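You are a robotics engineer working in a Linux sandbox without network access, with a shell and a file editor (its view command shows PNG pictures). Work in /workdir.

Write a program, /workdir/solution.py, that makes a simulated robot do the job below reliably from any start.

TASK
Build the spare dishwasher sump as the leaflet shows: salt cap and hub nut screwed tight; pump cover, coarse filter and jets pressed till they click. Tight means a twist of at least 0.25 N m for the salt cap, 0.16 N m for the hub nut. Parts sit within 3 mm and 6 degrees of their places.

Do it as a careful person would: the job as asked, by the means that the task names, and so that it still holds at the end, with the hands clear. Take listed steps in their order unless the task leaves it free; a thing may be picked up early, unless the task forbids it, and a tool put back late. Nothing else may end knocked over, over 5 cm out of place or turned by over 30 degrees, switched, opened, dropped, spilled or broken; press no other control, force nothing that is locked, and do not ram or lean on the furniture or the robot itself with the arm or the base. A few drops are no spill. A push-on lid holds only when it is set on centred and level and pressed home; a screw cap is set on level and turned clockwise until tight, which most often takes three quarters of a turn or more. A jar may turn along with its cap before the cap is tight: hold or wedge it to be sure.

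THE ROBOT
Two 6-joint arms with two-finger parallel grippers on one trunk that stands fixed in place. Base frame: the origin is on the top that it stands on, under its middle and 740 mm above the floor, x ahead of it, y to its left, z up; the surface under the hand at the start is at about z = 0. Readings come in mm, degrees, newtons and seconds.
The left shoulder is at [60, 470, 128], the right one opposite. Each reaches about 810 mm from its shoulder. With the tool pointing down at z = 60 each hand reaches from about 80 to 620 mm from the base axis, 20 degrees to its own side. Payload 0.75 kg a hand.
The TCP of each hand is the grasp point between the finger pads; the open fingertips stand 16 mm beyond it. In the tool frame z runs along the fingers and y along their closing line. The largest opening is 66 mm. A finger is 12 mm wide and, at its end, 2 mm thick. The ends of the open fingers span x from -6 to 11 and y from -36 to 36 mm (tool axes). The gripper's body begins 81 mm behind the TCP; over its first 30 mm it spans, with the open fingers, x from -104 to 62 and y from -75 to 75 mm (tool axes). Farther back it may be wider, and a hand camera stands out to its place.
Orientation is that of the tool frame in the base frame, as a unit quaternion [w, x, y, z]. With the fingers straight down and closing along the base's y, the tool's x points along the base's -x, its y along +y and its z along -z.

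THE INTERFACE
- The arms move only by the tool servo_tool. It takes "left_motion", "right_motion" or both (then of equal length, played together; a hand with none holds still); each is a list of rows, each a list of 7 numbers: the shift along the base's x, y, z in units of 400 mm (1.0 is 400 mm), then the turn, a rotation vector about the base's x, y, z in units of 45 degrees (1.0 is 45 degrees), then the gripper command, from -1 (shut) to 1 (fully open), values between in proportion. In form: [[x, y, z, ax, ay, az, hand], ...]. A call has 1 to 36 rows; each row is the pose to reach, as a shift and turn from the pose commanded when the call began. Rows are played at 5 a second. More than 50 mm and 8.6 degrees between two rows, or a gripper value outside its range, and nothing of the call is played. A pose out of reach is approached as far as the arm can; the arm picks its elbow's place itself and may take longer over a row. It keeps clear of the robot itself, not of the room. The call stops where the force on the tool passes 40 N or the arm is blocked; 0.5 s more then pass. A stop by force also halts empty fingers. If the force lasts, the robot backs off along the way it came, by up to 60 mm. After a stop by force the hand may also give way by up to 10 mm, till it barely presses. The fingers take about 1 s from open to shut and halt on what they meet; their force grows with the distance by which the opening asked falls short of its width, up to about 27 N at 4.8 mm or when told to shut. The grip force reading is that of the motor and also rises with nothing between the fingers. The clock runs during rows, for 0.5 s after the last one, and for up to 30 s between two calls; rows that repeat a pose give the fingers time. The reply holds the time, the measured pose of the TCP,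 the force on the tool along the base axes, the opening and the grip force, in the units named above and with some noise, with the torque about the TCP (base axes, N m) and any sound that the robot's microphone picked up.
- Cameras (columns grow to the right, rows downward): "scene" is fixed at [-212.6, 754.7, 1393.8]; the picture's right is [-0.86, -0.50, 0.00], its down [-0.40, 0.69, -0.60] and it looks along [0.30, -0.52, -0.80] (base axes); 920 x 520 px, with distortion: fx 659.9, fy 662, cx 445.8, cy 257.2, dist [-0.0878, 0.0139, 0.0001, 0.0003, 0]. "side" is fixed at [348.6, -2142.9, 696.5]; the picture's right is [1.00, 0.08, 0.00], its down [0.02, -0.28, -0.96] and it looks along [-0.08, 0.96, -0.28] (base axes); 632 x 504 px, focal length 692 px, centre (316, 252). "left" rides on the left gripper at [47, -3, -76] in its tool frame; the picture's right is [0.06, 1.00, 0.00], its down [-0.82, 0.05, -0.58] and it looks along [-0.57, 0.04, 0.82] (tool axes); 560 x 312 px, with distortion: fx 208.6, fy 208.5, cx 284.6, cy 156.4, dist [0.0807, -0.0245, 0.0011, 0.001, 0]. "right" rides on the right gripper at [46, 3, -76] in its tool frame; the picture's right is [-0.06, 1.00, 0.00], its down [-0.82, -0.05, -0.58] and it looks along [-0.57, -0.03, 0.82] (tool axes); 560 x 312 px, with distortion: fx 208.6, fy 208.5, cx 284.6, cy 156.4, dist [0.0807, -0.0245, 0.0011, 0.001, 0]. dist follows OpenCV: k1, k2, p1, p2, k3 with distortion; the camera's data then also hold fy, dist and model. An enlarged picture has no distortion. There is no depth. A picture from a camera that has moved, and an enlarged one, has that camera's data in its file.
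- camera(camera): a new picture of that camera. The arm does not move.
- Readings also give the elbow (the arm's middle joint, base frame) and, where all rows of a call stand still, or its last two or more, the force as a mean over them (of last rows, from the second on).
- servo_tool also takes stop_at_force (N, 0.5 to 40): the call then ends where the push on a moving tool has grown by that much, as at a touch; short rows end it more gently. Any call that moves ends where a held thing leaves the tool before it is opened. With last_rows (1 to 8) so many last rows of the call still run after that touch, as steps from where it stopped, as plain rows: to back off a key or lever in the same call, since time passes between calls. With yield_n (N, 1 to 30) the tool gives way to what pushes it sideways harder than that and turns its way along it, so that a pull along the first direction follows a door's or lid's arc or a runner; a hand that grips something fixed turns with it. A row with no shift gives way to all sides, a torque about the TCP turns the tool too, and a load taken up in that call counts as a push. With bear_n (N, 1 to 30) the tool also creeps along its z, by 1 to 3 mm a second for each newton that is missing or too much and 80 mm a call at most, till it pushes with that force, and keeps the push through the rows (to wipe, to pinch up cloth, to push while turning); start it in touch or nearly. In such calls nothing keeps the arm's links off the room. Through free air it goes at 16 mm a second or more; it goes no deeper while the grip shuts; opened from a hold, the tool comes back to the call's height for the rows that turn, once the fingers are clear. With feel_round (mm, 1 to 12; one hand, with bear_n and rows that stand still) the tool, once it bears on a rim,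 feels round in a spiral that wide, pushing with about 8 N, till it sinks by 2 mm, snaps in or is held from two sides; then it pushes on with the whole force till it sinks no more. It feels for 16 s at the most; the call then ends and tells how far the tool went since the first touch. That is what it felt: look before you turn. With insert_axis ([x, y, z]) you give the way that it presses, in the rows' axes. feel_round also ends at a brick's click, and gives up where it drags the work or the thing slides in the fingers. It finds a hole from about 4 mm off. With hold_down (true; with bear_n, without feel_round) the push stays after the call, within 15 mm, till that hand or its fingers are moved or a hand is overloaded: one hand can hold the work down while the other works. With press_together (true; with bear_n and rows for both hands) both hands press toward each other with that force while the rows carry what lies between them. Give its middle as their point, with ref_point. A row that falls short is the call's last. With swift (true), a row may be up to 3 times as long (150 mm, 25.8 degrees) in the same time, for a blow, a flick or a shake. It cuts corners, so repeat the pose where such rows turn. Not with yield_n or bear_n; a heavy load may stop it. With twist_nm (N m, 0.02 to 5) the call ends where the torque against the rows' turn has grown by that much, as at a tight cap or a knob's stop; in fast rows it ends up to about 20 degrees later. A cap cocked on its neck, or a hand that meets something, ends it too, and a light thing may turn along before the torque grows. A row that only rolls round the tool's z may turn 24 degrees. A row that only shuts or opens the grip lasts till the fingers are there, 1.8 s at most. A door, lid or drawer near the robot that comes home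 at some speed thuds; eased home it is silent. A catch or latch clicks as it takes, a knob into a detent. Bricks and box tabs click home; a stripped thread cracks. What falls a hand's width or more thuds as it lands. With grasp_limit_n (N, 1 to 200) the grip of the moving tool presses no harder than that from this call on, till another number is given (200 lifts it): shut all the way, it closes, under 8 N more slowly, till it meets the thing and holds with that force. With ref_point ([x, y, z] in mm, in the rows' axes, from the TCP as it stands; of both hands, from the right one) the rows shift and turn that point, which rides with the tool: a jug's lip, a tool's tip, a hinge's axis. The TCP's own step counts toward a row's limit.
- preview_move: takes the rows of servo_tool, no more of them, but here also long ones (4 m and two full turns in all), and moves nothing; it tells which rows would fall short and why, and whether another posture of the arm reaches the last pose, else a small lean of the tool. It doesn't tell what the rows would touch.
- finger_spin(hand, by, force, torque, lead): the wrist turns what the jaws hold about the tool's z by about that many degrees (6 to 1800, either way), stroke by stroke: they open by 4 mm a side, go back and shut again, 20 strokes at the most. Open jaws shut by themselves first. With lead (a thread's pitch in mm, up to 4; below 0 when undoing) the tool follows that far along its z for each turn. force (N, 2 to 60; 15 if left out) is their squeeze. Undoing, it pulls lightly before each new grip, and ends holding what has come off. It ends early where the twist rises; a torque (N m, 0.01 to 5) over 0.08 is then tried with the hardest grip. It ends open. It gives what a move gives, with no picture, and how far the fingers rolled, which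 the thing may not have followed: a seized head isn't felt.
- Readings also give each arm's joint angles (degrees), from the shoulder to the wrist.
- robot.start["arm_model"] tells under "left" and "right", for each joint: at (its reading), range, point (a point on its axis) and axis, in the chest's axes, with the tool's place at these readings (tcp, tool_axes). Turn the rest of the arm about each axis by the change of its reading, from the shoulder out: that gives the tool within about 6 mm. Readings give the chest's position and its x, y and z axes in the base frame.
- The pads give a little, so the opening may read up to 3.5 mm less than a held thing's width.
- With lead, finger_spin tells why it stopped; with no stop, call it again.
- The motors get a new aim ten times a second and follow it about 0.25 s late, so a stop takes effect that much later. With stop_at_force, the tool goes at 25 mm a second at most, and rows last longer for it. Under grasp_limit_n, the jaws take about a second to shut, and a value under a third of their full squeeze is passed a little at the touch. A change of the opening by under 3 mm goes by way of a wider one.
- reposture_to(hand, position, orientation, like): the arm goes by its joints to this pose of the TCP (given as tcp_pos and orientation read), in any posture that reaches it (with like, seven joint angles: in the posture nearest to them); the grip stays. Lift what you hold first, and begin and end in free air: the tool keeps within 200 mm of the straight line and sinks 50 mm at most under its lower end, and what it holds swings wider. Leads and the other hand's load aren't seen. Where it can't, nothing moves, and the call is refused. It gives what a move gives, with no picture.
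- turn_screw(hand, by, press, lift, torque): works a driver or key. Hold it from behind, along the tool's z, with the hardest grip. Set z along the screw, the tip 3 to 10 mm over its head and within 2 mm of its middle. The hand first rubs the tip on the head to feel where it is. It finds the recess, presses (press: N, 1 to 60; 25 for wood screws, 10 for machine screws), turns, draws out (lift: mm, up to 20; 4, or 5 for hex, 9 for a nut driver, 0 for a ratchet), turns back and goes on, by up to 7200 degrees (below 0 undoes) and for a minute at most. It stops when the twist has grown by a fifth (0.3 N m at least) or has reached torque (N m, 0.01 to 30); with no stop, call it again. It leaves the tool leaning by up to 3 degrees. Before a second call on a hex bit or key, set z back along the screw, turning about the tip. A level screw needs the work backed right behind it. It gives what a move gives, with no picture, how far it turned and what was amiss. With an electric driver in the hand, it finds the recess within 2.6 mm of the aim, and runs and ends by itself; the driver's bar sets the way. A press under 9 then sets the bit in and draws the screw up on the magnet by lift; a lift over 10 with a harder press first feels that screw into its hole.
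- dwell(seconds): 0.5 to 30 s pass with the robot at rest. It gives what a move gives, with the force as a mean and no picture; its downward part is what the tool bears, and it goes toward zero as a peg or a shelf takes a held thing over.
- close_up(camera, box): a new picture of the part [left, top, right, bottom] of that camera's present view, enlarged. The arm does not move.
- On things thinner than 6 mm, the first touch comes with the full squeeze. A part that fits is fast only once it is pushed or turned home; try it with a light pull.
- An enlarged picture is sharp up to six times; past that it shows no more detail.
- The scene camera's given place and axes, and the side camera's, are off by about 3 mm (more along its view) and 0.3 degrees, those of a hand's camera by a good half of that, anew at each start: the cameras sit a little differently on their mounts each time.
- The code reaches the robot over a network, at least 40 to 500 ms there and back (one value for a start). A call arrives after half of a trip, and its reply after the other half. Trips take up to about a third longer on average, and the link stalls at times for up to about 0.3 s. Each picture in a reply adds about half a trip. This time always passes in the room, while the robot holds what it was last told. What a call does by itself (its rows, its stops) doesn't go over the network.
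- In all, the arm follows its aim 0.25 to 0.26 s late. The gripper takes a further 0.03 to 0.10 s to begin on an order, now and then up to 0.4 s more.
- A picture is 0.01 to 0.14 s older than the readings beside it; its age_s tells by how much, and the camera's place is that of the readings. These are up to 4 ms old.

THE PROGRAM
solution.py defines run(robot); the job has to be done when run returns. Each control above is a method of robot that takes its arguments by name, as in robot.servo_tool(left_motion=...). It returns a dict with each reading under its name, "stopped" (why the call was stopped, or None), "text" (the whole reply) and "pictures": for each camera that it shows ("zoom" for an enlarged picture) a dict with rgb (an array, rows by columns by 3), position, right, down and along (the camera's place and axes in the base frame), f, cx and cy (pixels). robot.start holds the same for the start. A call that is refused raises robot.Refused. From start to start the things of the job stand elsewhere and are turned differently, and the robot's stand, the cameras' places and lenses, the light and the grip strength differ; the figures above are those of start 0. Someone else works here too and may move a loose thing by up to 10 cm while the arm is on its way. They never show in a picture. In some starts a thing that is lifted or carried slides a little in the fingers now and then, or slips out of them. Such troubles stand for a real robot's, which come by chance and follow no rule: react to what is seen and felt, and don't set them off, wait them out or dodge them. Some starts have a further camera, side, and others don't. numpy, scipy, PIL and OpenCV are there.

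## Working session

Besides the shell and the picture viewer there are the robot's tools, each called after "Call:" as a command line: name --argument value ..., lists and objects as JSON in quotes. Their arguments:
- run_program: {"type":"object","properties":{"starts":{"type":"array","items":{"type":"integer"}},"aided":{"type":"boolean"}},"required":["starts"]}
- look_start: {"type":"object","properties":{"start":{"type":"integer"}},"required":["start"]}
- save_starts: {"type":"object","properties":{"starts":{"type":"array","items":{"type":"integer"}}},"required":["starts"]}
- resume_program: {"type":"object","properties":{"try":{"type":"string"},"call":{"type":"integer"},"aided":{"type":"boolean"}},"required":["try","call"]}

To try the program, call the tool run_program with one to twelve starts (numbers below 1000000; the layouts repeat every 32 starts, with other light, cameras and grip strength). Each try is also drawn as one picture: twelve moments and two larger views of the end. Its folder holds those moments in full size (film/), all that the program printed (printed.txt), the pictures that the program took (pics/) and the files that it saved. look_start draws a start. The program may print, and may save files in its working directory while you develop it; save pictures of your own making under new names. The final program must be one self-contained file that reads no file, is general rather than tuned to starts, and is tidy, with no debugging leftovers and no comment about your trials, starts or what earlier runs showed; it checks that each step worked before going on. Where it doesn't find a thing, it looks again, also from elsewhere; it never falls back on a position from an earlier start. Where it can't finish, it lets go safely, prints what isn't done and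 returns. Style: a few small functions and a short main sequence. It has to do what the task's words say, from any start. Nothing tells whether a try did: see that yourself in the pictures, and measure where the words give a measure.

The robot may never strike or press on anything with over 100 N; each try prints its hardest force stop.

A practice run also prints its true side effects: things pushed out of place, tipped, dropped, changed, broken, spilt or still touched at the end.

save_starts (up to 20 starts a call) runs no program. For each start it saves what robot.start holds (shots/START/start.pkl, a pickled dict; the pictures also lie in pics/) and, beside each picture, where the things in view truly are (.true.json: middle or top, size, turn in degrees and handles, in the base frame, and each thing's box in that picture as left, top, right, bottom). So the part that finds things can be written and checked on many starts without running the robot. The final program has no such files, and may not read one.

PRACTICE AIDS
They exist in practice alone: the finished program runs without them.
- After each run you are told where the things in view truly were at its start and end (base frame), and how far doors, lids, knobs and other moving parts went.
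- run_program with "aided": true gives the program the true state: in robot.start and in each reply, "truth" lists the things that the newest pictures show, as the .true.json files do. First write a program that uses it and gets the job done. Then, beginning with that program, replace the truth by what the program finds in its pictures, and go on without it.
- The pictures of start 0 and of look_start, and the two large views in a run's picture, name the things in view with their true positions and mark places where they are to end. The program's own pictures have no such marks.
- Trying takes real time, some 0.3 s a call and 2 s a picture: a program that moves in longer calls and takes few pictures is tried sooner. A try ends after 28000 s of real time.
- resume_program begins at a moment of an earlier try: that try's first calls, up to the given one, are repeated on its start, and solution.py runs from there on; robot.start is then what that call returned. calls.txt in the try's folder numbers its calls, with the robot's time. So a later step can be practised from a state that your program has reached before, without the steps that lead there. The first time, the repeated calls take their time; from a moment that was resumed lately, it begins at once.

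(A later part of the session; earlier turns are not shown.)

Call:
run_program --starts '[2000,2001,2002,2003,2004,2005,2006,2007,2008,2009,2010,2011]'

```text
start 2000: the program ran to its end; ended at 1593 s after 947 calls; force stops 0; side effects: none; picture: runs/032_start2000/film.png
truly, at the start (base frame, mm): sump base middle [351.0, -86.0, 66.0], turned -84.0 degrees; pump impeller middle [218.0, -291.0, 14.0], turned -95.0 degrees; fine filter middle [168.0, 114.0, 25.0], turned -107.0 degrees; flat sieve middle [334.0, 176.0, 8.0], turned -98.0 degrees; salt seal middle [445.0, -290.0, 4.0], turned -90.0 degrees; thrust ring middle [299.0, -290.0, 5.0], turned -87.0 degrees; spray arm middle [171.0, -83.0, 12.0], turned -97.0 degrees; hub washer middle [377.0, -285.0, 4.0], turned -84.0 degrees; pump cover middle [114.0, -328.0, 14.0], turned -94.0 degrees; coarse filter middle [196.0, 198.0, 32.0], turned -83.0 degrees; salt cap middle [451.0, -378.0, 10.0], turned -90.0 degrees; hub nut middle [458.0, 129.0, 10.0], turned -92.0 degrees; blue jet middle [258.0, -346.0, 8.0], turned -87.0 degrees; blue jet middle [174.0, -344.0, 8.0], turned -88.0 degrees; blue jet middle [304.0, -341.0, 8.0], turned -103.0 degrees; blue jet middle [333.0, -425.0, 8.0], turned -120.0 degrees
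truly, at the end (base frame, mm): sump base middle [346.0, -93.0, 66.0], turned -85.0 degrees; pump impeller middle [308.0, -172.0, 24.0], turned -120.0 degrees; fine filter middle [320.0, -11.0, 35.0], turned -88.0 degrees; flat sieve middle [319.0, -12.0, 48.0], turned -109.0 degrees; salt seal middle [399.0, -184.0, 44.0], turned -10.0 degrees; thrust ring middle [347.0, -93.0, 87.0], turned -96.0 degrees; spray arm middle [347.0, -94.0, 103.0], turned -84.0 degrees; hub washer middle [347.0, -94.0, 113.0], turned 88.0 degrees; pump cover middle [308.0, -172.0, 47.0], turned -119.0 degrees; coarse filter middle [320.0, -11.0, 46.0], turned 42.0 degrees; salt cap middle [400.0, -184.0, 58.0], turned -76.0 degrees; hub nut middle [347.0, -93.0, 128.0], turned -122.0 degrees; blue jet middle [353.0, -144.0, 115.0], turned -34.0 degrees; blue jet middle [338.0, -10.0, 115.0], turned 159.0 degrees; blue jet middle [357.0, -178.0, 115.0], turned -51.0 degrees; blue jet middle [342.0, -44.0, 115.0], turned -69.0 degrees
calls 947 cpu 250

start 2001: the program ran to its end; ended at 1334 s after 909 calls; force stops 0; side effects: none; picture: runs/032_start2001/film.png
truly, at the start (base frame, mm): sump base middle [333.0, -97.0, 66.0], turned -88.0 degrees; pump impeller middle [215.0, -284.0, 14.0], turned -77.0 degrees; fine filter middle [184.0, 96.0, 25.0], turned -78.0 degrees; flat sieve middle [331.0, 139.0, 8.0], turned -83.0 degrees; salt seal middle [445.0, -290.0, 4.0], turned -90.0 degrees; thrust ring middle [317.0, -300.0, 5.0], turned -89.0 degrees; spray arm middle [165.0, -105.0, 12.0], turned -90.0 degrees; hub washer middle [370.0, -290.0, 4.0], turned -84.0 degrees; pump cover middle [138.0, -306.0, 14.0], turned -67.0 degrees; coarse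 filter middle [216.0, 195.0, 32.0], turned -112.0 degrees; salt cap middle [451.0, -409.0, 10.0], turned -113.0 degrees; hub nut middle [426.0, 90.0, 10.0], turned -54.0 degrees; blue jet middle [225.0, -344.0, 8.0], turned -81.0 degrees; blue jet middle [266.0, -368.0, 8.0], turned -68.0 degrees; blue jet middle [336.0, -348.0, 8.0], turned -97.0 degrees; blue jet middle [274.0, -282.0, 8.0], turned -91.0 degrees
truly, at the end (base frame, mm): sump base middle [332.0, -99.0, 66.0], turned -89.0 degrees; pump impeller middle [289.0, -175.0, 24.0], turned -91.0 degrees; fine filter middle [310.0, -15.0, 35.0], turned -77.0 degrees; flat sieve middle [311.0, -15.0, 48.0], turned -98.0 degrees; salt seal middle [379.0, -193.0, 44.0], turned -29.0 degrees; thrust ring middle [333.0, -99.0, 87.0], turned -57.0 degrees; spray arm middle [334.0, -100.0, 103.0], turned -88.0 degrees; hub washer middle [333.0, -100.0, 113.0], turned 69.0 degrees; pump cover middle [289.0, -175.0, 47.0], turned -81.0 degrees; coarse filter middle [310.0, -15.0, 46.0], turned 99.0 degrees; salt cap middle [379.0, -193.0, 58.0], turned -87.0 degrees; hub nut middle [333.0, -99.0, 128.0], turned -57.0 degrees; blue jet middle [337.0, -184.0, 115.0], turned -34.0 degrees; blue jet middle [336.0, -150.0, 115.0], turned -21.0 degrees; blue jet middle [331.0, -50.0, 115.0], turned -52.0 degrees; blue jet middle [330.0, -15.0, 115.0], turned -120.0 degrees
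calls 909 cpu 241

start 2002: the program ran to its end; ended at 1426 s after 944 calls; force stops 0; side effects: none; picture: runs/032_start2002/film.png
truly, at the start (base frame, mm): sump base middle [339.0, -86.0, 66.0], turned -92.0 degrees; pump impeller middle [191.0, -274.0, 14.0], turned -89.0 degrees; fine filter middle [190.0, 101.0, 25.0], turned -79.0 degrees; flat sieve middle [347.0, 199.0, 8.0], turned -94.0 degrees; salt seal middle [445.0, -329.0, 4.0], turned -92.0 degrees; thrust ring middle [290.0, -267.0, 5.0], turned -93.0 degrees; spray arm middle [184.0, -98.0, 12.0], turned -82.0 degrees; hub washer middle [403.0, -267.0, 4.0], turned -92.0 degrees; pump cover middle [183.0, -359.0, 14.0], turned -82.0 degrees; coarse filter middle [130.0, 194.0, 32.0], turned -126.0 degrees; salt cap middle [563.0, -365.0, 10.0], turned -51.0 degrees; hub nut middle [458.0, 145.0, 10.0], turned -89.0 degrees; blue jet middle [292.0, -341.0, 8.0], turned -114.0 degrees; blue jet middle [335.0, -427.0, 8.0], turned -61.0 degrees; blue jet middle [282.0, -382.0, 8.0], turned -104.0 degrees; blue jet middle [245.0, -261.0, 8.0], turned -101.0 degrees
truly, at the end (base frame, mm): sump base middle [335.0, -89.0, 66.0], turned -93.0 degrees; pump impeller middle [286.0, -162.0, 24.0], turned -62.0 degrees; fine filter middle [322.0, -3.0, 35.0], turned -67.0 degrees; flat sieve middle [322.0, -3.0, 48.0], turned -112.0 degrees; salt seal middle [374.0, -187.0, 44.0], turned -96.0 degrees; thrust ring middle [336.0, -89.0, 87.0], turned -126.0 degrees; spray arm middle [336.0, -90.0, 103.0], turned -93.0 degrees; hub washer middle [336.0, -90.0, 113.0], turned 57.0 degrees; pump cover middle [286.0, -162.0, 47.0], turned -67.0 degrees; coarse filter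 middle [322.0, -3.0, 46.0], turned -117.0 degrees; salt cap middle [374.0, -187.0, 58.0], turned 17.0 degrees; hub nut middle [336.0, -89.0, 128.0], turned -114.0 degrees; blue jet middle [334.0, -140.0, 115.0], turned -85.0 degrees; blue jet middle [332.0, -175.0, 115.0], turned -3.0 degrees; blue jet middle [338.0, -40.0, 115.0], turned -61.0 degrees; blue jet middle [340.0, -5.0, 115.0], turned 108.0 degrees
calls 944 cpu 266

start 2003: the program ran to its end; ended at 1518 s after 1007 calls; force stops 0; side effects: none; picture: runs/032_start2003/film.png
truly, at the start (base frame, mm): sump base middle [375.0, -96.0, 66.0], turned -93.0 degrees; pump impeller middle [93.0, -150.0, 14.0], turned -60.0 degrees; fine filter middle [203.0, 107.0, 25.0], turned -98.0 degrees; flat sieve middle [335.0, 131.0, 8.0], turned -90.0 degrees; salt seal middle [428.0, -291.0, 4.0], turned -90.0 degrees; thrust ring middle [286.0, -290.0, 5.0], turned -91.0 degrees; spray arm middle [204.0, -78.0, 12.0], turned -89.0 degrees; hub washer middle [343.0, -282.0, 4.0], turned -82.0 degrees; pump cover middle [98.0, -232.0, 14.0], turned -109.0 degrees; coarse filter middle [171.0, 226.0, 32.0], turned -111.0 degrees; salt cap middle [480.0, -379.0, 10.0], turned -99.0 degrees; hub nut middle [431.0, 131.0, 10.0], turned -74.0 degrees; blue jet middle [206.0, -242.0, 8.0], turned -69.0 degrees; blue jet middle [237.0, -312.0, 8.0], turned -65.0 degrees; blue jet middle [266.0, -354.0, 8.0], turned -93.0 degrees; blue jet middle [304.0, -351.0, 8.0], turned -83.0 degrees
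truly, at the end (base frame, mm): sump base middle [370.0, -103.0, 66.0], turned -95.0 degrees; pump impeller middle [319.0, -174.0, 24.0], turned -140.0 degrees; fine filter middle [358.0, -16.0, 35.0], turned 152.0 degrees; flat sieve middle [357.0, -17.0, 48.0], turned 130.0 degrees; salt seal middle [407.0, -200.0, 44.0], turned -125.0 degrees; thrust ring middle [371.0, -103.0, 87.0], turned -93.0 degrees; spray arm middle [371.0, -103.0, 103.0], turned -95.0 degrees; hub washer middle [371.0, -103.0, 113.0], turned -134.0 degrees; pump cover middle [319.0, -174.0, 47.0], turned -144.0 degrees; coarse filter middle [358.0, -16.0, 46.0], turned 126.0 degrees; salt cap middle [407.0, -201.0, 58.0], turned -79.0 degrees; hub nut middle [371.0, -103.0, 128.0], turned -128.0 degrees; blue jet middle [363.0, -188.0, 115.0], turned -78.0 degrees; blue jet middle [375.0, -53.0, 115.0], turned -64.0 degrees; blue jet middle [366.0, -153.0, 115.0], turned -57.0 degrees; blue jet middle [378.0, -19.0, 115.0], turned 138.0 degrees
Trying again: the blue jet is not where it was.
Trying again: the right hand was stopped on its way to [371.   8. 171.].
calls 1007 cpu 276

start 2004: the program ran to its end; ended at 1691 s after 994 calls; force stops 0; side effects: none; picture: runs/032_start2004/film.png
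truly, at the start (base frame, mm): sump base middle [342.0, -86.0, 66.0], turned -93.0 degrees; pump impeller middle [238.0, -272.0, 14.0], turned -84.0 degrees; fine filter middle [202.0, 77.0, 25.0], turned -90.0 degrees; flat sieve middle [362.0, 172.0, 8.0], turned -102.0 degrees; salt seal middle [437.0, -285.0, 4.0], turned -94.0 degrees; thrust ring middle [309.0, -286.0, 5.0], turned -82.0 degrees; spray arm middle [159.0, -118.0, 12.0], turned -91.0 degrees; hub washer middle [363.0, -276.0, 4.0], turned -69.0 degrees; pump cover middle [92.0, -315.0, 14.0], turned -58.0 degrees; coarse filter middle [157.0, 163.0, 32.0], turned -92.0 degrees; salt cap middle [520.0, -376.0, 10.0], turned -67.0 degrees; hub nut middle [455.0, 100.0, 10.0], turned -90.0 degrees; blue jet middle [265.0, -320.0, 8.0], turned -81.0 degrees; blue jet middle [243.0, -401.0, 8.0], turned -59.0 degrees; blue jet middle [324.0, -342.0, 8.0], turned -76.0 degrees; blue jet middle [304.0, -389.0, 8.0], turned -63.0 degrees
truly, at the end (base frame, mm): sump base middle [341.0, -87.0, 66.0], turned -94.0 degrees; pump impeller middle [292.0, -159.0, 24.0], turned -43.0 degrees; fine filter middle [328.0, -2.0, 35.0], turned -75.0 degrees; flat sieve middle [328.0, -2.0, 48.0], turned -121.0 degrees; salt seal middle [381.0, -184.0, 44.0], turned -128.0 degrees; thrust ring middle [343.0, -87.0, 87.0], turned -71.0 degrees; spray arm middle [343.0, -87.0, 103.0], turned -92.0 degrees; hub washer middle [343.0, -87.0, 113.0], turned 93.0 degrees; pump cover middle [292.0, -159.0, 47.0], turned -76.0 degrees; coarse filter middle [328.0, -2.0, 46.0], turned 39.0 degrees; salt cap middle [381.0, -185.0, 58.0], turned -122.0 degrees; hub nut middle [343.0, -87.0, 128.0], turned -81.0 degrees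; blue jet middle [340.0, -172.0, 115.0], turned -41.0 degrees; blue jet middle [347.0, -2.0, 115.0], turned 179.0 degrees; blue jet middle [345.0, -37.0, 115.0], turned -60.0 degrees; blue jet middle [341.0, -137.0, 115.0], turned -4.0 degrees
calls 994 cpu 267

start 2005: the program ran to its end; ended at 1464 s after 935 calls; force stops 0; side effects: none; picture: runs/032_start2005/film.png
truly, at the start (base frame, mm): sump base middle [355.0, -87.0, 66.0], turned -93.0 degrees; pump impeller middle [229.0, -302.0, 14.0], turned -71.0 degrees; fine filter middle [228.0, 154.0, 25.0], turned -74.0 degrees; flat sieve middle [345.0, 158.0, 8.0], turned -104.0 degrees; salt seal middle [433.0, -289.0, 4.0], turned -95.0 degrees; thrust ring middle [298.0, -273.0, 5.0], turned -88.0 degrees; spray arm middle [172.0, -76.0, 12.0], turned -78.0 degrees; hub washer middle [351.0, -293.0, 4.0], turned -96.0 degrees; pump cover middle [133.0, -287.0, 14.0], turned -84.0 degrees; coarse filter middle [108.0, 170.0, 32.0], turned -83.0 degrees; salt cap middle [496.0, -372.0, 10.0], turned -100.0 degrees; hub nut middle [459.0, 110.0, 10.0], turned -88.0 degrees; blue jet middle [198.0, -248.0, 8.0], turned -59.0 degrees; blue jet middle [239.0, -351.0, 8.0], turned -66.0 degrees; blue jet middle [436.0, -361.0, 8.0], turned -91.0 degrees; blue jet middle [206.0, -394.0, 8.0], turned -68.0 degrees
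truly, at the end (base frame, mm): sump base middle [353.0, -90.0, 66.0], turned -93.0 degrees; pump impeller middle [305.0, -162.0, 24.0], turned -105.0 degrees; fine filter middle [338.0, -3.0, 35.0], turned -61.0 degrees; flat sieve middle [339.0, -4.0, 48.0], turned -107.0 degrees; salt seal middle [392.0, -187.0, 44.0], turned -113.0 degrees; thrust ring middle [354.0, -90.0, 87.0], turned -106.0 degrees; spray arm middle [355.0, -90.0, 103.0], turned -91.0 degrees; hub washer middle [355.0, -90.0, 113.0], turned 5.0 degrees; pump cover middle [304.0, -162.0, 47.0], turned -87.0 degrees; coarse filter middle [338.0, -3.0, 46.0], turned 79.0 degrees; salt cap middle [393.0, -187.0, 58.0], turned -79.0 degrees; hub nut middle [354.0, -90.0, 128.0], turned -160.0 degrees; blue jet middle [353.0, -175.0, 115.0], turned -43.0 degrees; blue jet middle [356.0, -5.0, 115.0], turned 172.0 degrees; blue jet middle [354.0, -140.0, 115.0], turned -17.0 degrees; blue jet middle [355.0, -40.0, 115.0], turned -28.0 degrees
Trying again: the hub nut is not where it was.
calls 935 cpu 275

start 2006: the program ran to its end; ended at 1820 s after 1050 calls; force stops 0; side effects: none; picture: runs/032_start2006/film.png
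truly, at the start (base frame, mm): sump base middle [382.0, -90.0, 66.0], turned -93.0 degrees; pump impeller middle [155.0, -171.0, 14.0], turned -126.0 degrees; fine filter middle [210.0, 104.0, 25.0], turned -91.0 degrees; flat sieve middle [339.0, 158.0, 8.0], turned -105.0 degrees; salt seal middle [431.0, -289.0, 4.0], turned -92.0 degrees; thrust ring middle [316.0, -274.0, 5.0], turned -84.0 degrees; spray arm middle [237.0, -91.0, 12.0], turned -95.0 degrees; hub washer middle [367.0, -273.0, 4.0], turned -84.0 degrees; pump cover middle [103.0, -313.0, 14.0], turned -81.0 degrees; coarse filter middle [147.0, 193.0, 32.0], turned -73.0 degrees; salt cap middle [489.0, -370.0, 10.0], turned -100.0 degrees; hub nut middle [439.0, 136.0, 10.0], turned -108.0 degrees; blue jet middle [270.0, -267.0, 8.0], turned -60.0 degrees; blue jet middle [151.0, -247.0, 8.0], turned -89.0 degrees; blue jet middle [232.0, -315.0, 8.0], turned -71.0 degrees; blue jet middle [250.0, -401.0, 8.0], turned -96.0 degrees
truly, at the end (base frame, mm): sump base middle [377.0, -94.0, 66.0], turned -94.0 degrees; pump impeller middle [327.0, -165.0, 24.0], turned -116.0 degrees; fine filter middle [366.0, -8.0, 35.0], turned 82.0 degrees; flat sieve middle [366.0, -9.0, 48.0], turned 15.0 degrees; salt seal middle [414.0, -192.0, 44.0], turned -127.0 degrees; thrust ring middle [379.0, -94.0, 87.0], turned -117.0 degrees; spray arm middle [379.0, -94.0, 103.0], turned -95.0 degrees; hub washer middle [379.0, -94.0, 113.0], turned -104.0 degrees; pump cover middle [327.0, -165.0, 47.0], turned -101.0 degrees; coarse filter middle [366.0, -8.0, 46.0], turned 163.0 degrees; salt cap middle [415.0, -192.0, 58.0], turned -66.0 degrees; hub nut middle [379.0, -94.0, 128.0], turned -146.0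 degrees; blue jet middle [386.0, -10.0, 115.0], turned -76.0 degrees; blue jet middle [383.0, -45.0, 115.0], turned -91.0 degrees; blue jet middle [371.0, -179.0, 115.0], turned -41.0 degrees; blue jet middle [374.0, -144.0, 115.0], turned -55.0 degrees
Trying again: the flat sieve did not go home.
calls 1050 cpu 290

start 2007: the program ran to its end; ended at 1445 s after 965 calls; force stops 0; side effects: none; picture: runs/032_start2007/film.png
truly, at the start (base frame, mm): sump base middle [337.0, -80.0, 66.0], turned -92.0 degrees; pump impeller middle [239.0, -339.0, 14.0], turned -101.0 degrees; fine filter middle [172.0, 99.0, 25.0], turned -89.0 degrees; flat sieve middle [348.0, 179.0, 8.0], turned -117.0 degrees; salt seal middle [436.0, -321.0, 4.0], turned -83.0 degrees; thrust ring middle [286.0, -279.0, 5.0], turned -78.0 degrees; spray arm middle [169.0, -83.0, 12.0], turned -89.0 degrees; hub washer middle [356.0, -281.0, 4.0], turned -81.0 degrees; pump cover middle [153.0, -304.0, 14.0], turned -117.0 degrees; coarse filter middle [157.0, 202.0, 32.0], turned -85.0 degrees; salt cap middle [523.0, -354.0, 10.0], turned -98.0 degrees; hub nut middle [454.0, 152.0, 10.0], turned -79.0 degrees; blue jet middle [238.0, -260.0, 8.0], turned -97.0 degrees; blue jet middle [174.0, -389.0, 8.0], turned -54.0 degrees; blue jet middle [312.0, -344.0, 8.0], turned -67.0 degrees; blue jet middle [250.0, -406.0, 8.0], turned -117.0 degrees
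truly, at the end (base frame, mm): sump base middle [337.0, -81.0, 66.0], turned -92.0 degrees; pump impeller middle [290.0, -154.0, 24.0], turned -43.0 degrees; fine filter middle [320.0, 6.0, 35.0], turned -74.0 degrees; flat sieve middle [320.0, 6.0, 48.0], turned -135.0 degrees; salt seal middle [379.0, -176.0, 44.0], turned -86.0 degrees; thrust ring middle [338.0, -81.0, 87.0], turned -50.0 degrees; spray arm middle [338.0, -81.0, 103.0], turned -92.0 degrees; hub washer middle [338.0, -81.0, 113.0], turned 95.0 degrees; pump cover middle [289.0, -154.0, 47.0], turned -119.0 degrees; coarse filter middle [320.0, 6.0, 46.0], turned -73.0 degrees; salt cap middle [379.0, -177.0, 58.0], turned -153.0 degrees; hub nut middle [338.0, -81.0, 128.0], turned -100.0 degrees; blue jet middle [336.0, -131.0, 115.0], turned -99.0 degrees; blue jet middle [335.0, -166.0, 115.0], turned -12.0 degrees; blue jet middle [340.0, -31.0, 115.0], turned -41.0 degrees; blue jet middle [341.0, 4.0, 115.0], turned 161.0 degrees
Trying again: the salt cap does not sit right.
calls 965 cpu 266

start 2008: the program ran to its end; ended at 1462 s after 942 calls; force stops 0; side effects: none; picture: runs/032_start2008/film.png
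truly, at the start (base frame, mm): sump base middle [355.0, -93.0, 66.0], turned -92.0 degrees; pump impeller middle [260.0, -277.0, 14.0], turned -97.0 degrees; fine filter middle [224.0, 101.0, 25.0], turned -85.0 degrees; flat sieve middle [350.0, 155.0, 8.0], turned -99.0 degrees; salt seal middle [433.0, -289.0, 4.0], turned -99.0 degrees; thrust ring middle [319.0, -289.0, 5.0], turned -92.0 degrees; spray arm middle [164.0, -93.0, 12.0], turned -74.0 degrees; hub washer middle [365.0, -285.0, 4.0], turned -90.0 degrees; pump cover middle [173.0, -364.0, 14.0], turned -84.0 degrees; coarse filter middle [201.0, 217.0, 32.0], turned -60.0 degrees; salt cap middle [506.0, -396.0, 10.0], turned -56.0 degrees; hub nut middle [450.0, 116.0, 10.0], turned -100.0 degrees; blue jet middle [415.0, -365.0, 8.0], turned -75.0 degrees; blue jet middle [233.0, -396.0, 8.0], turned -111.0 degrees; blue jet middle [296.0, -344.0, 8.0], turned -121.0 degrees; blue jet middle [281.0, -384.0, 8.0], turned -91.0 degrees
truly, at the end (base frame, mm): sump base middle [354.0, -94.0, 66.0], turned -92.0 degrees; pump impeller middle [307.0, -168.0, 24.0], turned -58.0 degrees; fine filter middle [339.0, -9.0, 35.0], turned -86.0 degrees; flat sieve middle [339.0, -9.0, 48.0], turned -117.0 degrees; salt seal middle [397.0, -191.0, 44.0], turned -131.0 degrees; thrust ring middle [355.0, -94.0, 87.0], turned -78.0 degrees; spray arm middle [355.0, -95.0, 103.0], turned -89.0 degrees; hub washer middle [355.0, -95.0, 113.0], turned 91.0 degrees; pump cover middle [307.0, -168.0, 47.0], turned -71.0 degrees; coarse filter middle [339.0, -9.0, 46.0], turned 102.0 degrees; salt cap middle [396.0, -191.0, 58.0], turned -34.0 degrees; hub nut middle [355.0, -94.0, 128.0], turned -140.0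 degrees; blue jet middle [356.0, -180.0, 115.0], turned -15.0 degrees; blue jet middle [354.0, -10.0, 115.0], turned 159.0 degrees; blue jet middle [356.0, -145.0, 115.0], turned -78.0 degrees; blue jet middle [355.0, -45.0, 115.0], turned -59.0 degrees
calls 942 cpu 265

start 2009: the program ran to its end; ended at 1449 s after 960 calls; force stops 0; side effects: none; picture: runs/032_start2009/film.png
truly, at the start (base frame, mm): sump base middle [345.0, -86.0, 66.0], turned -92.0 degrees; pump impeller middle [184.0, -252.0, 14.0], turned -84.0 degrees; fine filter middle [269.0, 170.0, 25.0], turned -94.0 degrees; flat sieve middle [379.0, 199.0, 8.0], turned -93.0 degrees; salt seal middle [434.0, -301.0, 4.0], turned -87.0 degrees; thrust ring middle [294.0, -284.0, 5.0], turned -90.0 degrees; spray arm middle [194.0, -80.0, 12.0], turned -98.0 degrees; hub washer middle [341.0, -299.0, 4.0], turned -91.0 degrees; pump cover middle [120.0, -272.0, 14.0], turned -94.0 degrees; coarse filter middle [144.0, 154.0, 32.0], turned -83.0 degrees; salt cap middle [478.0, -388.0, 10.0], turned -105.0 degrees; hub nut middle [422.0, 99.0, 10.0], turned -84.0 degrees; blue jet middle [195.0, -309.0, 8.0], turned -75.0 degrees; blue jet middle [297.0, -367.0, 8.0], turned -65.0 degrees; blue jet middle [231.0, -345.0, 8.0], turned -110.0 degrees; blue jet middle [380.0, -420.0, 8.0], turned -107.0 degrees
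truly, at the end (base frame, mm): sump base middle [345.0, -87.0, 66.0], turned -92.0 degrees; pump impeller middle [297.0, -160.0, 24.0], turned -56.0 degrees; fine filter middle [330.0, -2.0, 35.0], turned -96.0 degrees; flat sieve middle [331.0, -2.0, 48.0], turned -111.0 degrees; salt seal middle [385.0, -184.0, 44.0], turned -89.0 degrees; thrust ring middle [346.0, -87.0, 87.0], turned -62.0 degrees; spray arm middle [346.0, -88.0, 103.0], turned -93.0 degrees; hub washer middle [346.0, -87.0, 113.0], turned 11.0 degrees; pump cover middle [297.0, -160.0, 47.0], turned -112.0 degrees; coarse filter middle [330.0, -2.0, 46.0], turned 139.0 degrees; salt cap middle [386.0, -184.0, 58.0], turned -84.0 degrees; hub nut middle [346.0, -87.0, 128.0], turned -76.0 degrees; blue jet middle [342.0, -172.0, 115.0], turned -47.0 degrees; blue jet middle [348.0, -38.0, 115.0], turned -38.0 degrees; blue jet middle [344.0, -137.0, 115.0], turned -68.0 degrees; blue jet middle [350.0, -3.0, 115.0], turned 156.0 degrees
calls 960 cpu 265

start 2010: the program ran to its end; ended at 1835 s after 943 calls; force stops 0; side effects: none; picture: runs/032_start2010/film.png
truly, at the start (base frame, mm): sump base middle [344.0, -86.0, 66.0], turned -93.0 degrees; pump impeller middle [238.0, -317.0, 14.0], turned -102.0 degrees; fine filter middle [196.0, 127.0, 25.0], turned -115.0 degrees; flat sieve middle [351.0, 174.0, 8.0], turned -86.0 degrees; salt seal middle [441.0, -324.0, 4.0], turned -79.0 degrees; thrust ring middle [292.0, -278.0, 5.0], turned -87.0 degrees; spray arm middle [161.0, -100.0, 12.0], turned -70.0 degrees; hub washer middle [373.0, -290.0, 4.0], turned -77.0 degrees; pump cover middle [159.0, -361.0, 14.0], turned -70.0 degrees; coarse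 filter middle [202.0, 214.0, 32.0], turned -71.0 degrees; salt cap middle [524.0, -389.0, 10.0], turned -94.0 degrees; hub nut middle [457.0, 142.0, 10.0], turned -96.0 degrees; blue jet middle [297.0, -320.0, 8.0], turned -84.0 degrees; blue jet middle [291.0, -379.0, 8.0], turned -94.0 degrees; blue jet middle [337.0, -346.0, 8.0], turned -87.0 degrees; blue jet middle [358.0, -435.0, 8.0], turned -54.0 degrees
truly, at the end (base frame, mm): sump base middle [337.0, -94.0, 66.0], turned -95.0 degrees; pump impeller middle [285.0, -165.0, 24.0], turned -61.0 degrees; fine filter middle [324.0, -8.0, 35.0], turned -120.0 degrees; flat sieve middle [325.0, -8.0, 48.0], turned -90.0 degrees; salt seal middle [374.0, -192.0, 44.0], turned -84.0 degrees; thrust ring middle [338.0, -94.0, 87.0], turned -91.0 degrees; spray arm middle [338.0, -94.0, 103.0], turned -94.0 degrees; hub washer middle [338.0, -94.0, 113.0], turned -94.0 degrees; pump cover middle [286.0, -165.0, 47.0], turned -29.0 degrees; coarse filter middle [324.0, -8.0, 46.0], turned 60.0 degrees; salt cap middle [374.0, -192.0, 58.0], turned -74.0 degrees; hub nut middle [338.0, -94.0, 128.0], turned -120.0 degrees; blue jet middle [332.0, -179.0, 115.0], turned -42.0 degrees; blue jet middle [334.0, -144.0, 115.0], turned -51.0 degrees; blue jet middle [342.0, -44.0, 115.0], turned -57.0 degrees; blue jet middle [344.0, -10.0, 115.0], turned -147.0 degrees
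Trying again: the flat sieve is not where it was.
calls 943 cpu 262

start 2011: the program ran to its end; ended at 1617 s after 963 calls; force stops 0; side effects: none; picture: runs/032_start2011/film.png
truly, at the start (base frame, mm): sump base middle [351.0, -87.0, 66.0], turned -84.0 degrees; pump impeller middle [189.0, -307.0, 14.0], turned -101.0 degrees; fine filter middle [278.0, 130.0, 25.0], turned -88.0 degrees; flat sieve middle [394.0, 207.0, 8.0], turned -102.0 degrees; salt seal middle [437.0, -301.0, 4.0], turned -94.0 degrees; thrust ring middle [299.0, -279.0, 5.0], turned -86.0 degrees; spray arm middle [196.0, -94.0, 12.0], turned -91.0 degrees; hub washer middle [370.0, -299.0, 4.0], turned -82.0 degrees; pump cover middle [102.0, -282.0, 14.0], turned -88.0 degrees; coarse filter middle [115.0, 85.0, 32.0], turned -98.0 degrees; salt cap middle [494.0, -393.0, 10.0], turned -79.0 degrees; hub nut middle [448.0, 108.0, 10.0], turned -68.0 degrees; blue jet middle [239.0, -376.0, 8.0], turned -94.0 degrees; blue jet middle [284.0, -426.0, 8.0], turned -116.0 degrees; blue jet middle [333.0, -351.0, 8.0], turned -93.0 degrees; blue jet middle [411.0, -390.0, 8.0], turned -105.0 degrees
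truly, at the end (base frame, mm): sump base middle [349.0, -88.0, 66.0], turned -85.0 degrees; pump impeller middle [311.0, -167.0, 24.0], turned -127.0 degrees; fine filter middle [324.0, -6.0, 35.0], turned -81.0 degrees; flat sieve middle [324.0, -5.0, 48.0], turned -112.0 degrees; salt seal middle [401.0, -180.0, 44.0], turned -104.0 degrees; thrust ring middle [350.0, -88.0, 87.0], turned -126.0 degrees; spray arm middle [350.0, -89.0, 103.0], turned -84.0 degrees; hub washer middle [350.0, -89.0, 113.0], turned 14.0 degrees; pump cover middle [310.0, -167.0, 47.0], turned -116.0 degrees; coarse filter middle [324.0, -6.0, 46.0], turned 131.0 degrees; salt cap middle [402.0, -180.0, 58.0], turned -66.0 degrees; hub nut middle [350.0, -88.0, 128.0], turned -55.0 degrees; blue jet middle [342.0, -4.0, 115.0], turned 152.0 degrees; blue jet middle [346.0, -39.0, 115.0], turned -64.0 degrees; blue jet middle [359.0, -173.0, 115.0], turned -44.0 degrees; blue jet middle [355.0, -139.0, 115.0], turned -35.0 degrees
Trying again: the right hand has no free way to [105.  87. 126.].
Trying again: the fingers did not get round the hub nut.
calls 963 cpu 283
```

```bash
cd /workdir; for d in runs/032_*; do echo "== $d"; grep -E "TROUBLE|MISSING|RIM|REAIM|HARDER|GAVE|STOPPED stopped (by|on)|felt|down " $d/say.txt | cut -c1-130; done; cat dev/tight.py; python3 dev/tight.py 032
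```

```text
== runs/032_start2000
[286] REAIM salt seal [ 0.88  0.92 19.59] 4.889999999999999
[566] down hub nut [195.   0.] [ 1.14 -2.33  0.86 -0.33 -0.15 -0.04] [0, 0, 0, 0, 0, 0, 0, 0, 0, 0, 0, 0, 0, 1, 0, 0]
== runs/032_start2001
[555] RIM hub nut [ 0.16  2.03 14.1 ] 7.134999999999999
[556] felt [ 0.84 -0.69  8.86] -4.265000000000001
== runs/032_start2002
[110] RIM pump cover [1.53 1.03 6.09] 7.18
[111] felt [ 0.35  0.29 -0.49] -2.3199999999999994
[565] down hub nut [195.   0.] [-0.09 -0.9   0.03 -0.09  0.07  0.01] [0, 0, 0, 0, 0, 0, 0, 0, 0, 0, 0, 0, 0, 0, 0, 0]
== runs/032_start2003
[542] down hub nut [195.   0.] [ 0.03 -1.43  0.29  0.06  0.01 -0.06] [0, 0, 0, 0, 0, 0, 0, 0, 0, 0, 0, 0, 0, 0, 0, 0]
[712] TROUBLE the blue jet is not where it was
[916] TROUBLE the right hand was stopped on its way to [371.   8. 171.]
== runs/032_start2004
[154] REAIM fine filter [ 1.22 -2.12 26.47] 6.99
[588] down hub nut [195.   0.] [ 0.06 -2.01 -0.84 -0.19  0.02 -0.08] [0, 0, 0, 0, 0, 0, 0, 0, 0, 0, 0, 0, 0, 0, 0, 0]
== runs/032_start2005
[516] TROUBLE the hub nut is not where it was
[555] down hub nut [195.   0.] [-0.21 -0.35 -0.3  -0.51  0.04  0.38] [0, 0, 0, 0, 0, 0, 0, 0, 0, 0, 0, 0, 0, 0, 0, 0]
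== runs/032_start2006
[201] REAIM flat sieve [ 1.01 -1.41 16.84] 11.510000000000002
[220] REAIM flat sieve [ 0.75 -0.52 17.21] 11.235000000000001
[235] REAIM flat sieve [ 0.69 -1.31 18.32] 7.834999999999999
[249] RIM flat sieve [-0.06 -0.13 18.35] 6.205000000000001
[250] felt [ 4.19 -3.46 18.82] 12.004999999999999
[250] TROUBLE the flat sieve did not go home
[264] REAIM flat sieve [ 1.1  -0.67 18.41] 5.465
[280] REAIM flat sieve [ 0.58 -0.51 18.25] 8.835
[298] REAIM flat sieve [ 1.23 -1.16 18.06] 7.135
[313] RIM flat sieve [ 1.4  -1.87 17.88] 6.09
[314] felt [ 2.97 -0.96 -0.76] 0.9899999999999998
[683] down hub nut [195.   0.] [-0.05 -0.68  0.19 -0.    0.05  0.28] [0, 0, 0, 0, 0, 0, 0, 0, 0, 0, 0, 0, 0, 0, 0, 0]
== runs/032_start2007
[369] TROUBLE the salt cap does not sit right
[573] down hub nut [195.   0.] [-0.81 -1.76 -1.02 -0.28 -0.12  0.37] [0, 0, 0, 0, 0, 0, 0, 0, 0, 0, 0, 0, 0, 0, 0, 0]
== runs/032_start2008
[282] REAIM salt seal [ 1.58  0.38 18.68] 5.39
[567] down hub nut [195.   0.] [ 0.13 -1.14  0.56 -0.56 -0.1  -0.15] [0, 0, 0, 0, 0, 0, 0, 0, 0, 0, 0, 0, 0, 0, 0, 0]
== runs/032_start2009
[154] REAIM fine filter [ 1.33 -0.82 29.52] 7.9
[581] down hub nut [195.   0.] [ 0.68 -1.08  0.11 -0.4  -0.08  0.04] [0, 0, 0, 0, 0, 0, 0, 0, 0, 0, 0, 0, 0, 0, 0, 0]
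== runs/032_start2010
[174] TROUBLE the flat sieve is not where it was
[571] down hub nut [195.   0.] [ 0.01 -0.57 -1.81 -0.3  -0.2  -0.05] [0, 0, 0, 0, 0, 0, 0, 0, 0, 0, 0, 0, 0, 0, 0, 0]
== runs/032_start2011
[194] REAIM flat sieve [-0.48 -0.95 18.7 ] 6.590000000000001
[223] TROUBLE the right hand has no free way to [105.  87. 126.]
[567] down hub nut [195.   0.] [ 1.57 -2.42 -0.54 -0.57 -0.28  0.12] [0, 0, 0, 0, 0, 0, 0, 0, 0, 0, 0, 0, 0, 0, 0, 0]
[588] TROUBLE the fingers did not get round the hub nut
import sys,re,glob
for d in sorted(glob.glob(f'/workdir/runs/{sys.argv[1]}*')):
    out=[];base=[]
    for l in open(d+'/say.txt'):
        m=re.match(r'\[\d+\] roll ([\d.]+) ([-\d.]+) ([-\d.]+)',l)
        if m and float(m[1])<3: out.append('%.2f(%.1f)'%(float(m[3]),float(m[2])%10))
        elif m: out=out if 'cap' in ''.join(out) and 0 else out; out.append('.') 
        if 'OVER' in l: out.append('OVER')
        if 'crack' in l: out.append('CRACK')
        m=re.match(r'\[\d+\] check (salt seal|salt cap|hub washer|hub nut).*base \[(.*)\]',l)
        if m: out.append('\n   '+m[1]+' '+' '.join('%.1f'%float(x) for x in m[2].split())+' ') 
    print(d[-2:],' '.join(out))
00 
   salt seal 352.8 -91.9 6.3  . . . . . . . -0.08(1.6) 0.04(1.6) 0.18(1.6) 0.39(1.7) 0.55(1.9) 
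   salt cap 352.4 -92.4 6.6  
   hub washer 352.4 -93.5 6.6  . . . . . . . . . . . . . . 0.10(2.0) 0.21(2.0) 0.25(2.7) 0.25(3.7) 0.28(4.7) 0.28(5.5) 0.34(6.6) 
   hub nut 347.6 -99.9 5.3 
01 
   salt seal 334.9 -101.4 1.6  . . . . . . . -0.06(0.7) 0.08(0.7) 0.27(0.7) 0.40(0.8) 0.41(1.7) 0.47(2.2) 
   salt cap 334.4 -102.2 1.2  
   hub washer 333.6 -101.7 1.2  . . . . . . . . . . . . . . -0.13(9.9) -0.01(9.8) 0.15(0.0) 0.31(0.1) 
   hub nut 332.6 -103.4 1.3 
02 
   salt seal 335.0 -83.0 -2.0  . . . . . . . . -0.10(4.0) 0.11(4.1) 0.24(4.3) 0.37(4.4) 0.46(5.3) 
   salt cap 333.0 -84.7 -2.7  
   hub washer 333.3 -83.4 -3.0  . . . . . . . . . . . . . . -0.06(2.9) 0.02(3.0) 0.26(3.0) 0.23(4.1) 0.21(4.9) 0.26(6.0) 0.26(6.8) 0.25(7.8) 0.28(8.9) 0.31(9.4) 
   hub nut 331.6 -86.7 -3.0 
03 
   salt seal 382.3 -101.2 -2.3  . . . . . . . -0.10(9.6) 0.04(9.6) 0.18(9.6) 0.41(9.6) 0.52(0.0) 
   salt cap 380.2 -102.0 -2.8  
   hub washer 380.7 -101.7 -2.9  . . . . . . . . . . . . . . 0.10(4.1) 0.25(4.1) 0.30(4.8) 
   hub nut 377.6 -107.2 -4.2  . 0.01(2.8)
04 
   salt seal 345.6 -87.3 -3.4  . . . . . . . 0.19(4.6) 0.27(5.0) 0.34(5.3) 0.43(6.0) 0.48(6.7) 
   salt cap 343.7 -87.1 -3.5  
   hub washer 344.4 -86.8 -3.8  . . . . . . . . . . . . . . 0.01(2.9) 0.18(3.0) 0.22(3.2) 0.27(4.2) 0.31(5.1) 
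   hub nut 343.7 -87.7 -3.7  0.06(9.2) -0.02(9.4)
05 
   salt seal 362.6 -88.5 -2.8  . . . . . . . -0.05(2.9) 0.09(2.8) 0.21(2.8) 0.36(3.0) 0.48(3.1) 
   salt cap 361.5 -90.5 -2.9  
   hub washer 360.7 -88.9 -3.1  . . . . . . . . . . . . . . -0.07(0.3) 0.06(0.5) 0.23(0.7) 0.22(1.6) 0.26(2.6) 0.27(3.5) 0.32(4.1) 
   hub nut 359.1 -91.8 -3.0 
06 
   salt seal 384.6 -82.1 -2.8  . . . . . . . -0.02(3.6) 0.15(3.7) 0.16(4.6) 0.21(5.3) 0.22(6.1) 0.29(6.9) 0.29(7.6) 0.22(9.5) 0.13(0.6) 0.28(0.6) 0.33(1.7) 0.41(2.2) 0.44(2.9) 
   salt cap 381.4 -83.9 -4.5  
   hub washer 380.9 -84.3 -4.5  . . . . . . . . . . . . . . 0.27(7.7) 0.28(8.7) 0.31(9.5) 
   hub nut 380.3 -86.7 -4.5 
07 
   salt seal 335.5 -85.2 -1.8  . . . . . . . -0.05(4.1) 0.08(4.1) 0.20(4.1) 0.43(4.2) 0.47(4.7) 
   salt cap 333.7 -85.7 -1.8  . -0.03(5.3) 0.12(5.4) 0.24(5.4) 0.33(5.5) 0.47(5.6) 
   salt cap 335.2 -85.4 -2.1  
   hub washer 335.2 -84.8 -2.2  . . . . . . . . . . . . . . -0.13(9.4) 0.05(9.5) 0.15(9.5) 0.26(0.0) 0.28(0.9) 0.27(2.0) 0.31(2.9) 
   hub nut 334.9 -85.8 -2.1  . -0.02(8.3)
08 
   salt seal 351.4 -108.3 -1.7  . . . . . . . 0.07(8.8) 0.13(9.5) 0.15(0.3) 0.20(1.1) 0.20(2.0) 0.21(2.8) 0.28(3.3) 0.28(4.2) 0.34(4.9) 0.39(5.5) 0.45(6.3) 
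   salt cap 349.6 -108.4 -1.8  
   hub washer 350.1 -108.0 -2.1  . . . . . . . . . . . . . . -0.01(1.0) 0.09(1.0) 0.20(1.1) 0.27(1.8) 0.35(2.9) 
   hub nut 349.9 -109.1 -2.1 
09 
   salt seal 349.6 -92.6 -2.3  . . . . . . . -0.07(4.9) 0.10(4.9) 0.20(4.7) 0.36(4.8) 0.47(5.4) 
   salt cap 348.9 -93.0 -2.4  
   hub washer 349.3 -92.3 -2.6  . . . . . . . . . . . . . . -0.10(7.6) 0.03(7.8) 0.17(7.9) 0.24(8.4) 0.19(9.4) 0.21(0.7) 0.29(1.5) 0.31(2.1) 
   hub nut 349.0 -93.7 -2.5 
10 
   salt seal 354.3 -77.4 -2.5  . . . . . . . 0.04(3.7) 0.16(3.7) 0.32(3.7) 0.38(4.0) 0.52(4.5) 
   salt cap 350.8 -80.0 -3.5  
   hub washer 351.3 -78.7 -3.7  . . . . . . . . . . . . . . -0.00(5.7) 0.19(5.8) 0.20(6.4) 0.25(7.6) 0.26(8.1) 0.26(9.3) 0.27(0.0) 0.31(1.6) 
   hub nut 346.4 -85.8 -4.5 
11 
   salt seal 339.8 -83.0 5.4  . . . . . . . . -0.11(7.9) -0.01(7.9) 0.17(7.9) 0.35(8.0) 0.44(8.4) 
   salt cap 338.0 -83.9 4.6  
   hub washer 337.9 -83.4 4.5  . . . . . . . . . . . . . . 0.06(2.0) 0.15(2.0) 0.25(2.5) 0.23(3.5) 0.26(4.5) 0.24(5.5) 0.31(6.1) 
   hub nut 338.0 -84.0 4.5 
```

```bash
cd /workdir && python3 - <<'EOF'
import cv2,glob,numpy as np
im=cv2.imread('runs/032_start2000/film.png'); print(im.shape)
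f=sorted(glob.glob('runs/032_start2000/film/*.png')); print(f[-3:],cv2.imread(f[-1]).shape)
EOF
```

```text
(1000, 1280, 3)
['runs/032_start2000/film/09_1167s.png', 'runs/032_start2000/film/10_1437s.png', 'runs/032_start2000/film/11_1593s.png'] (400, 640, 3)
```

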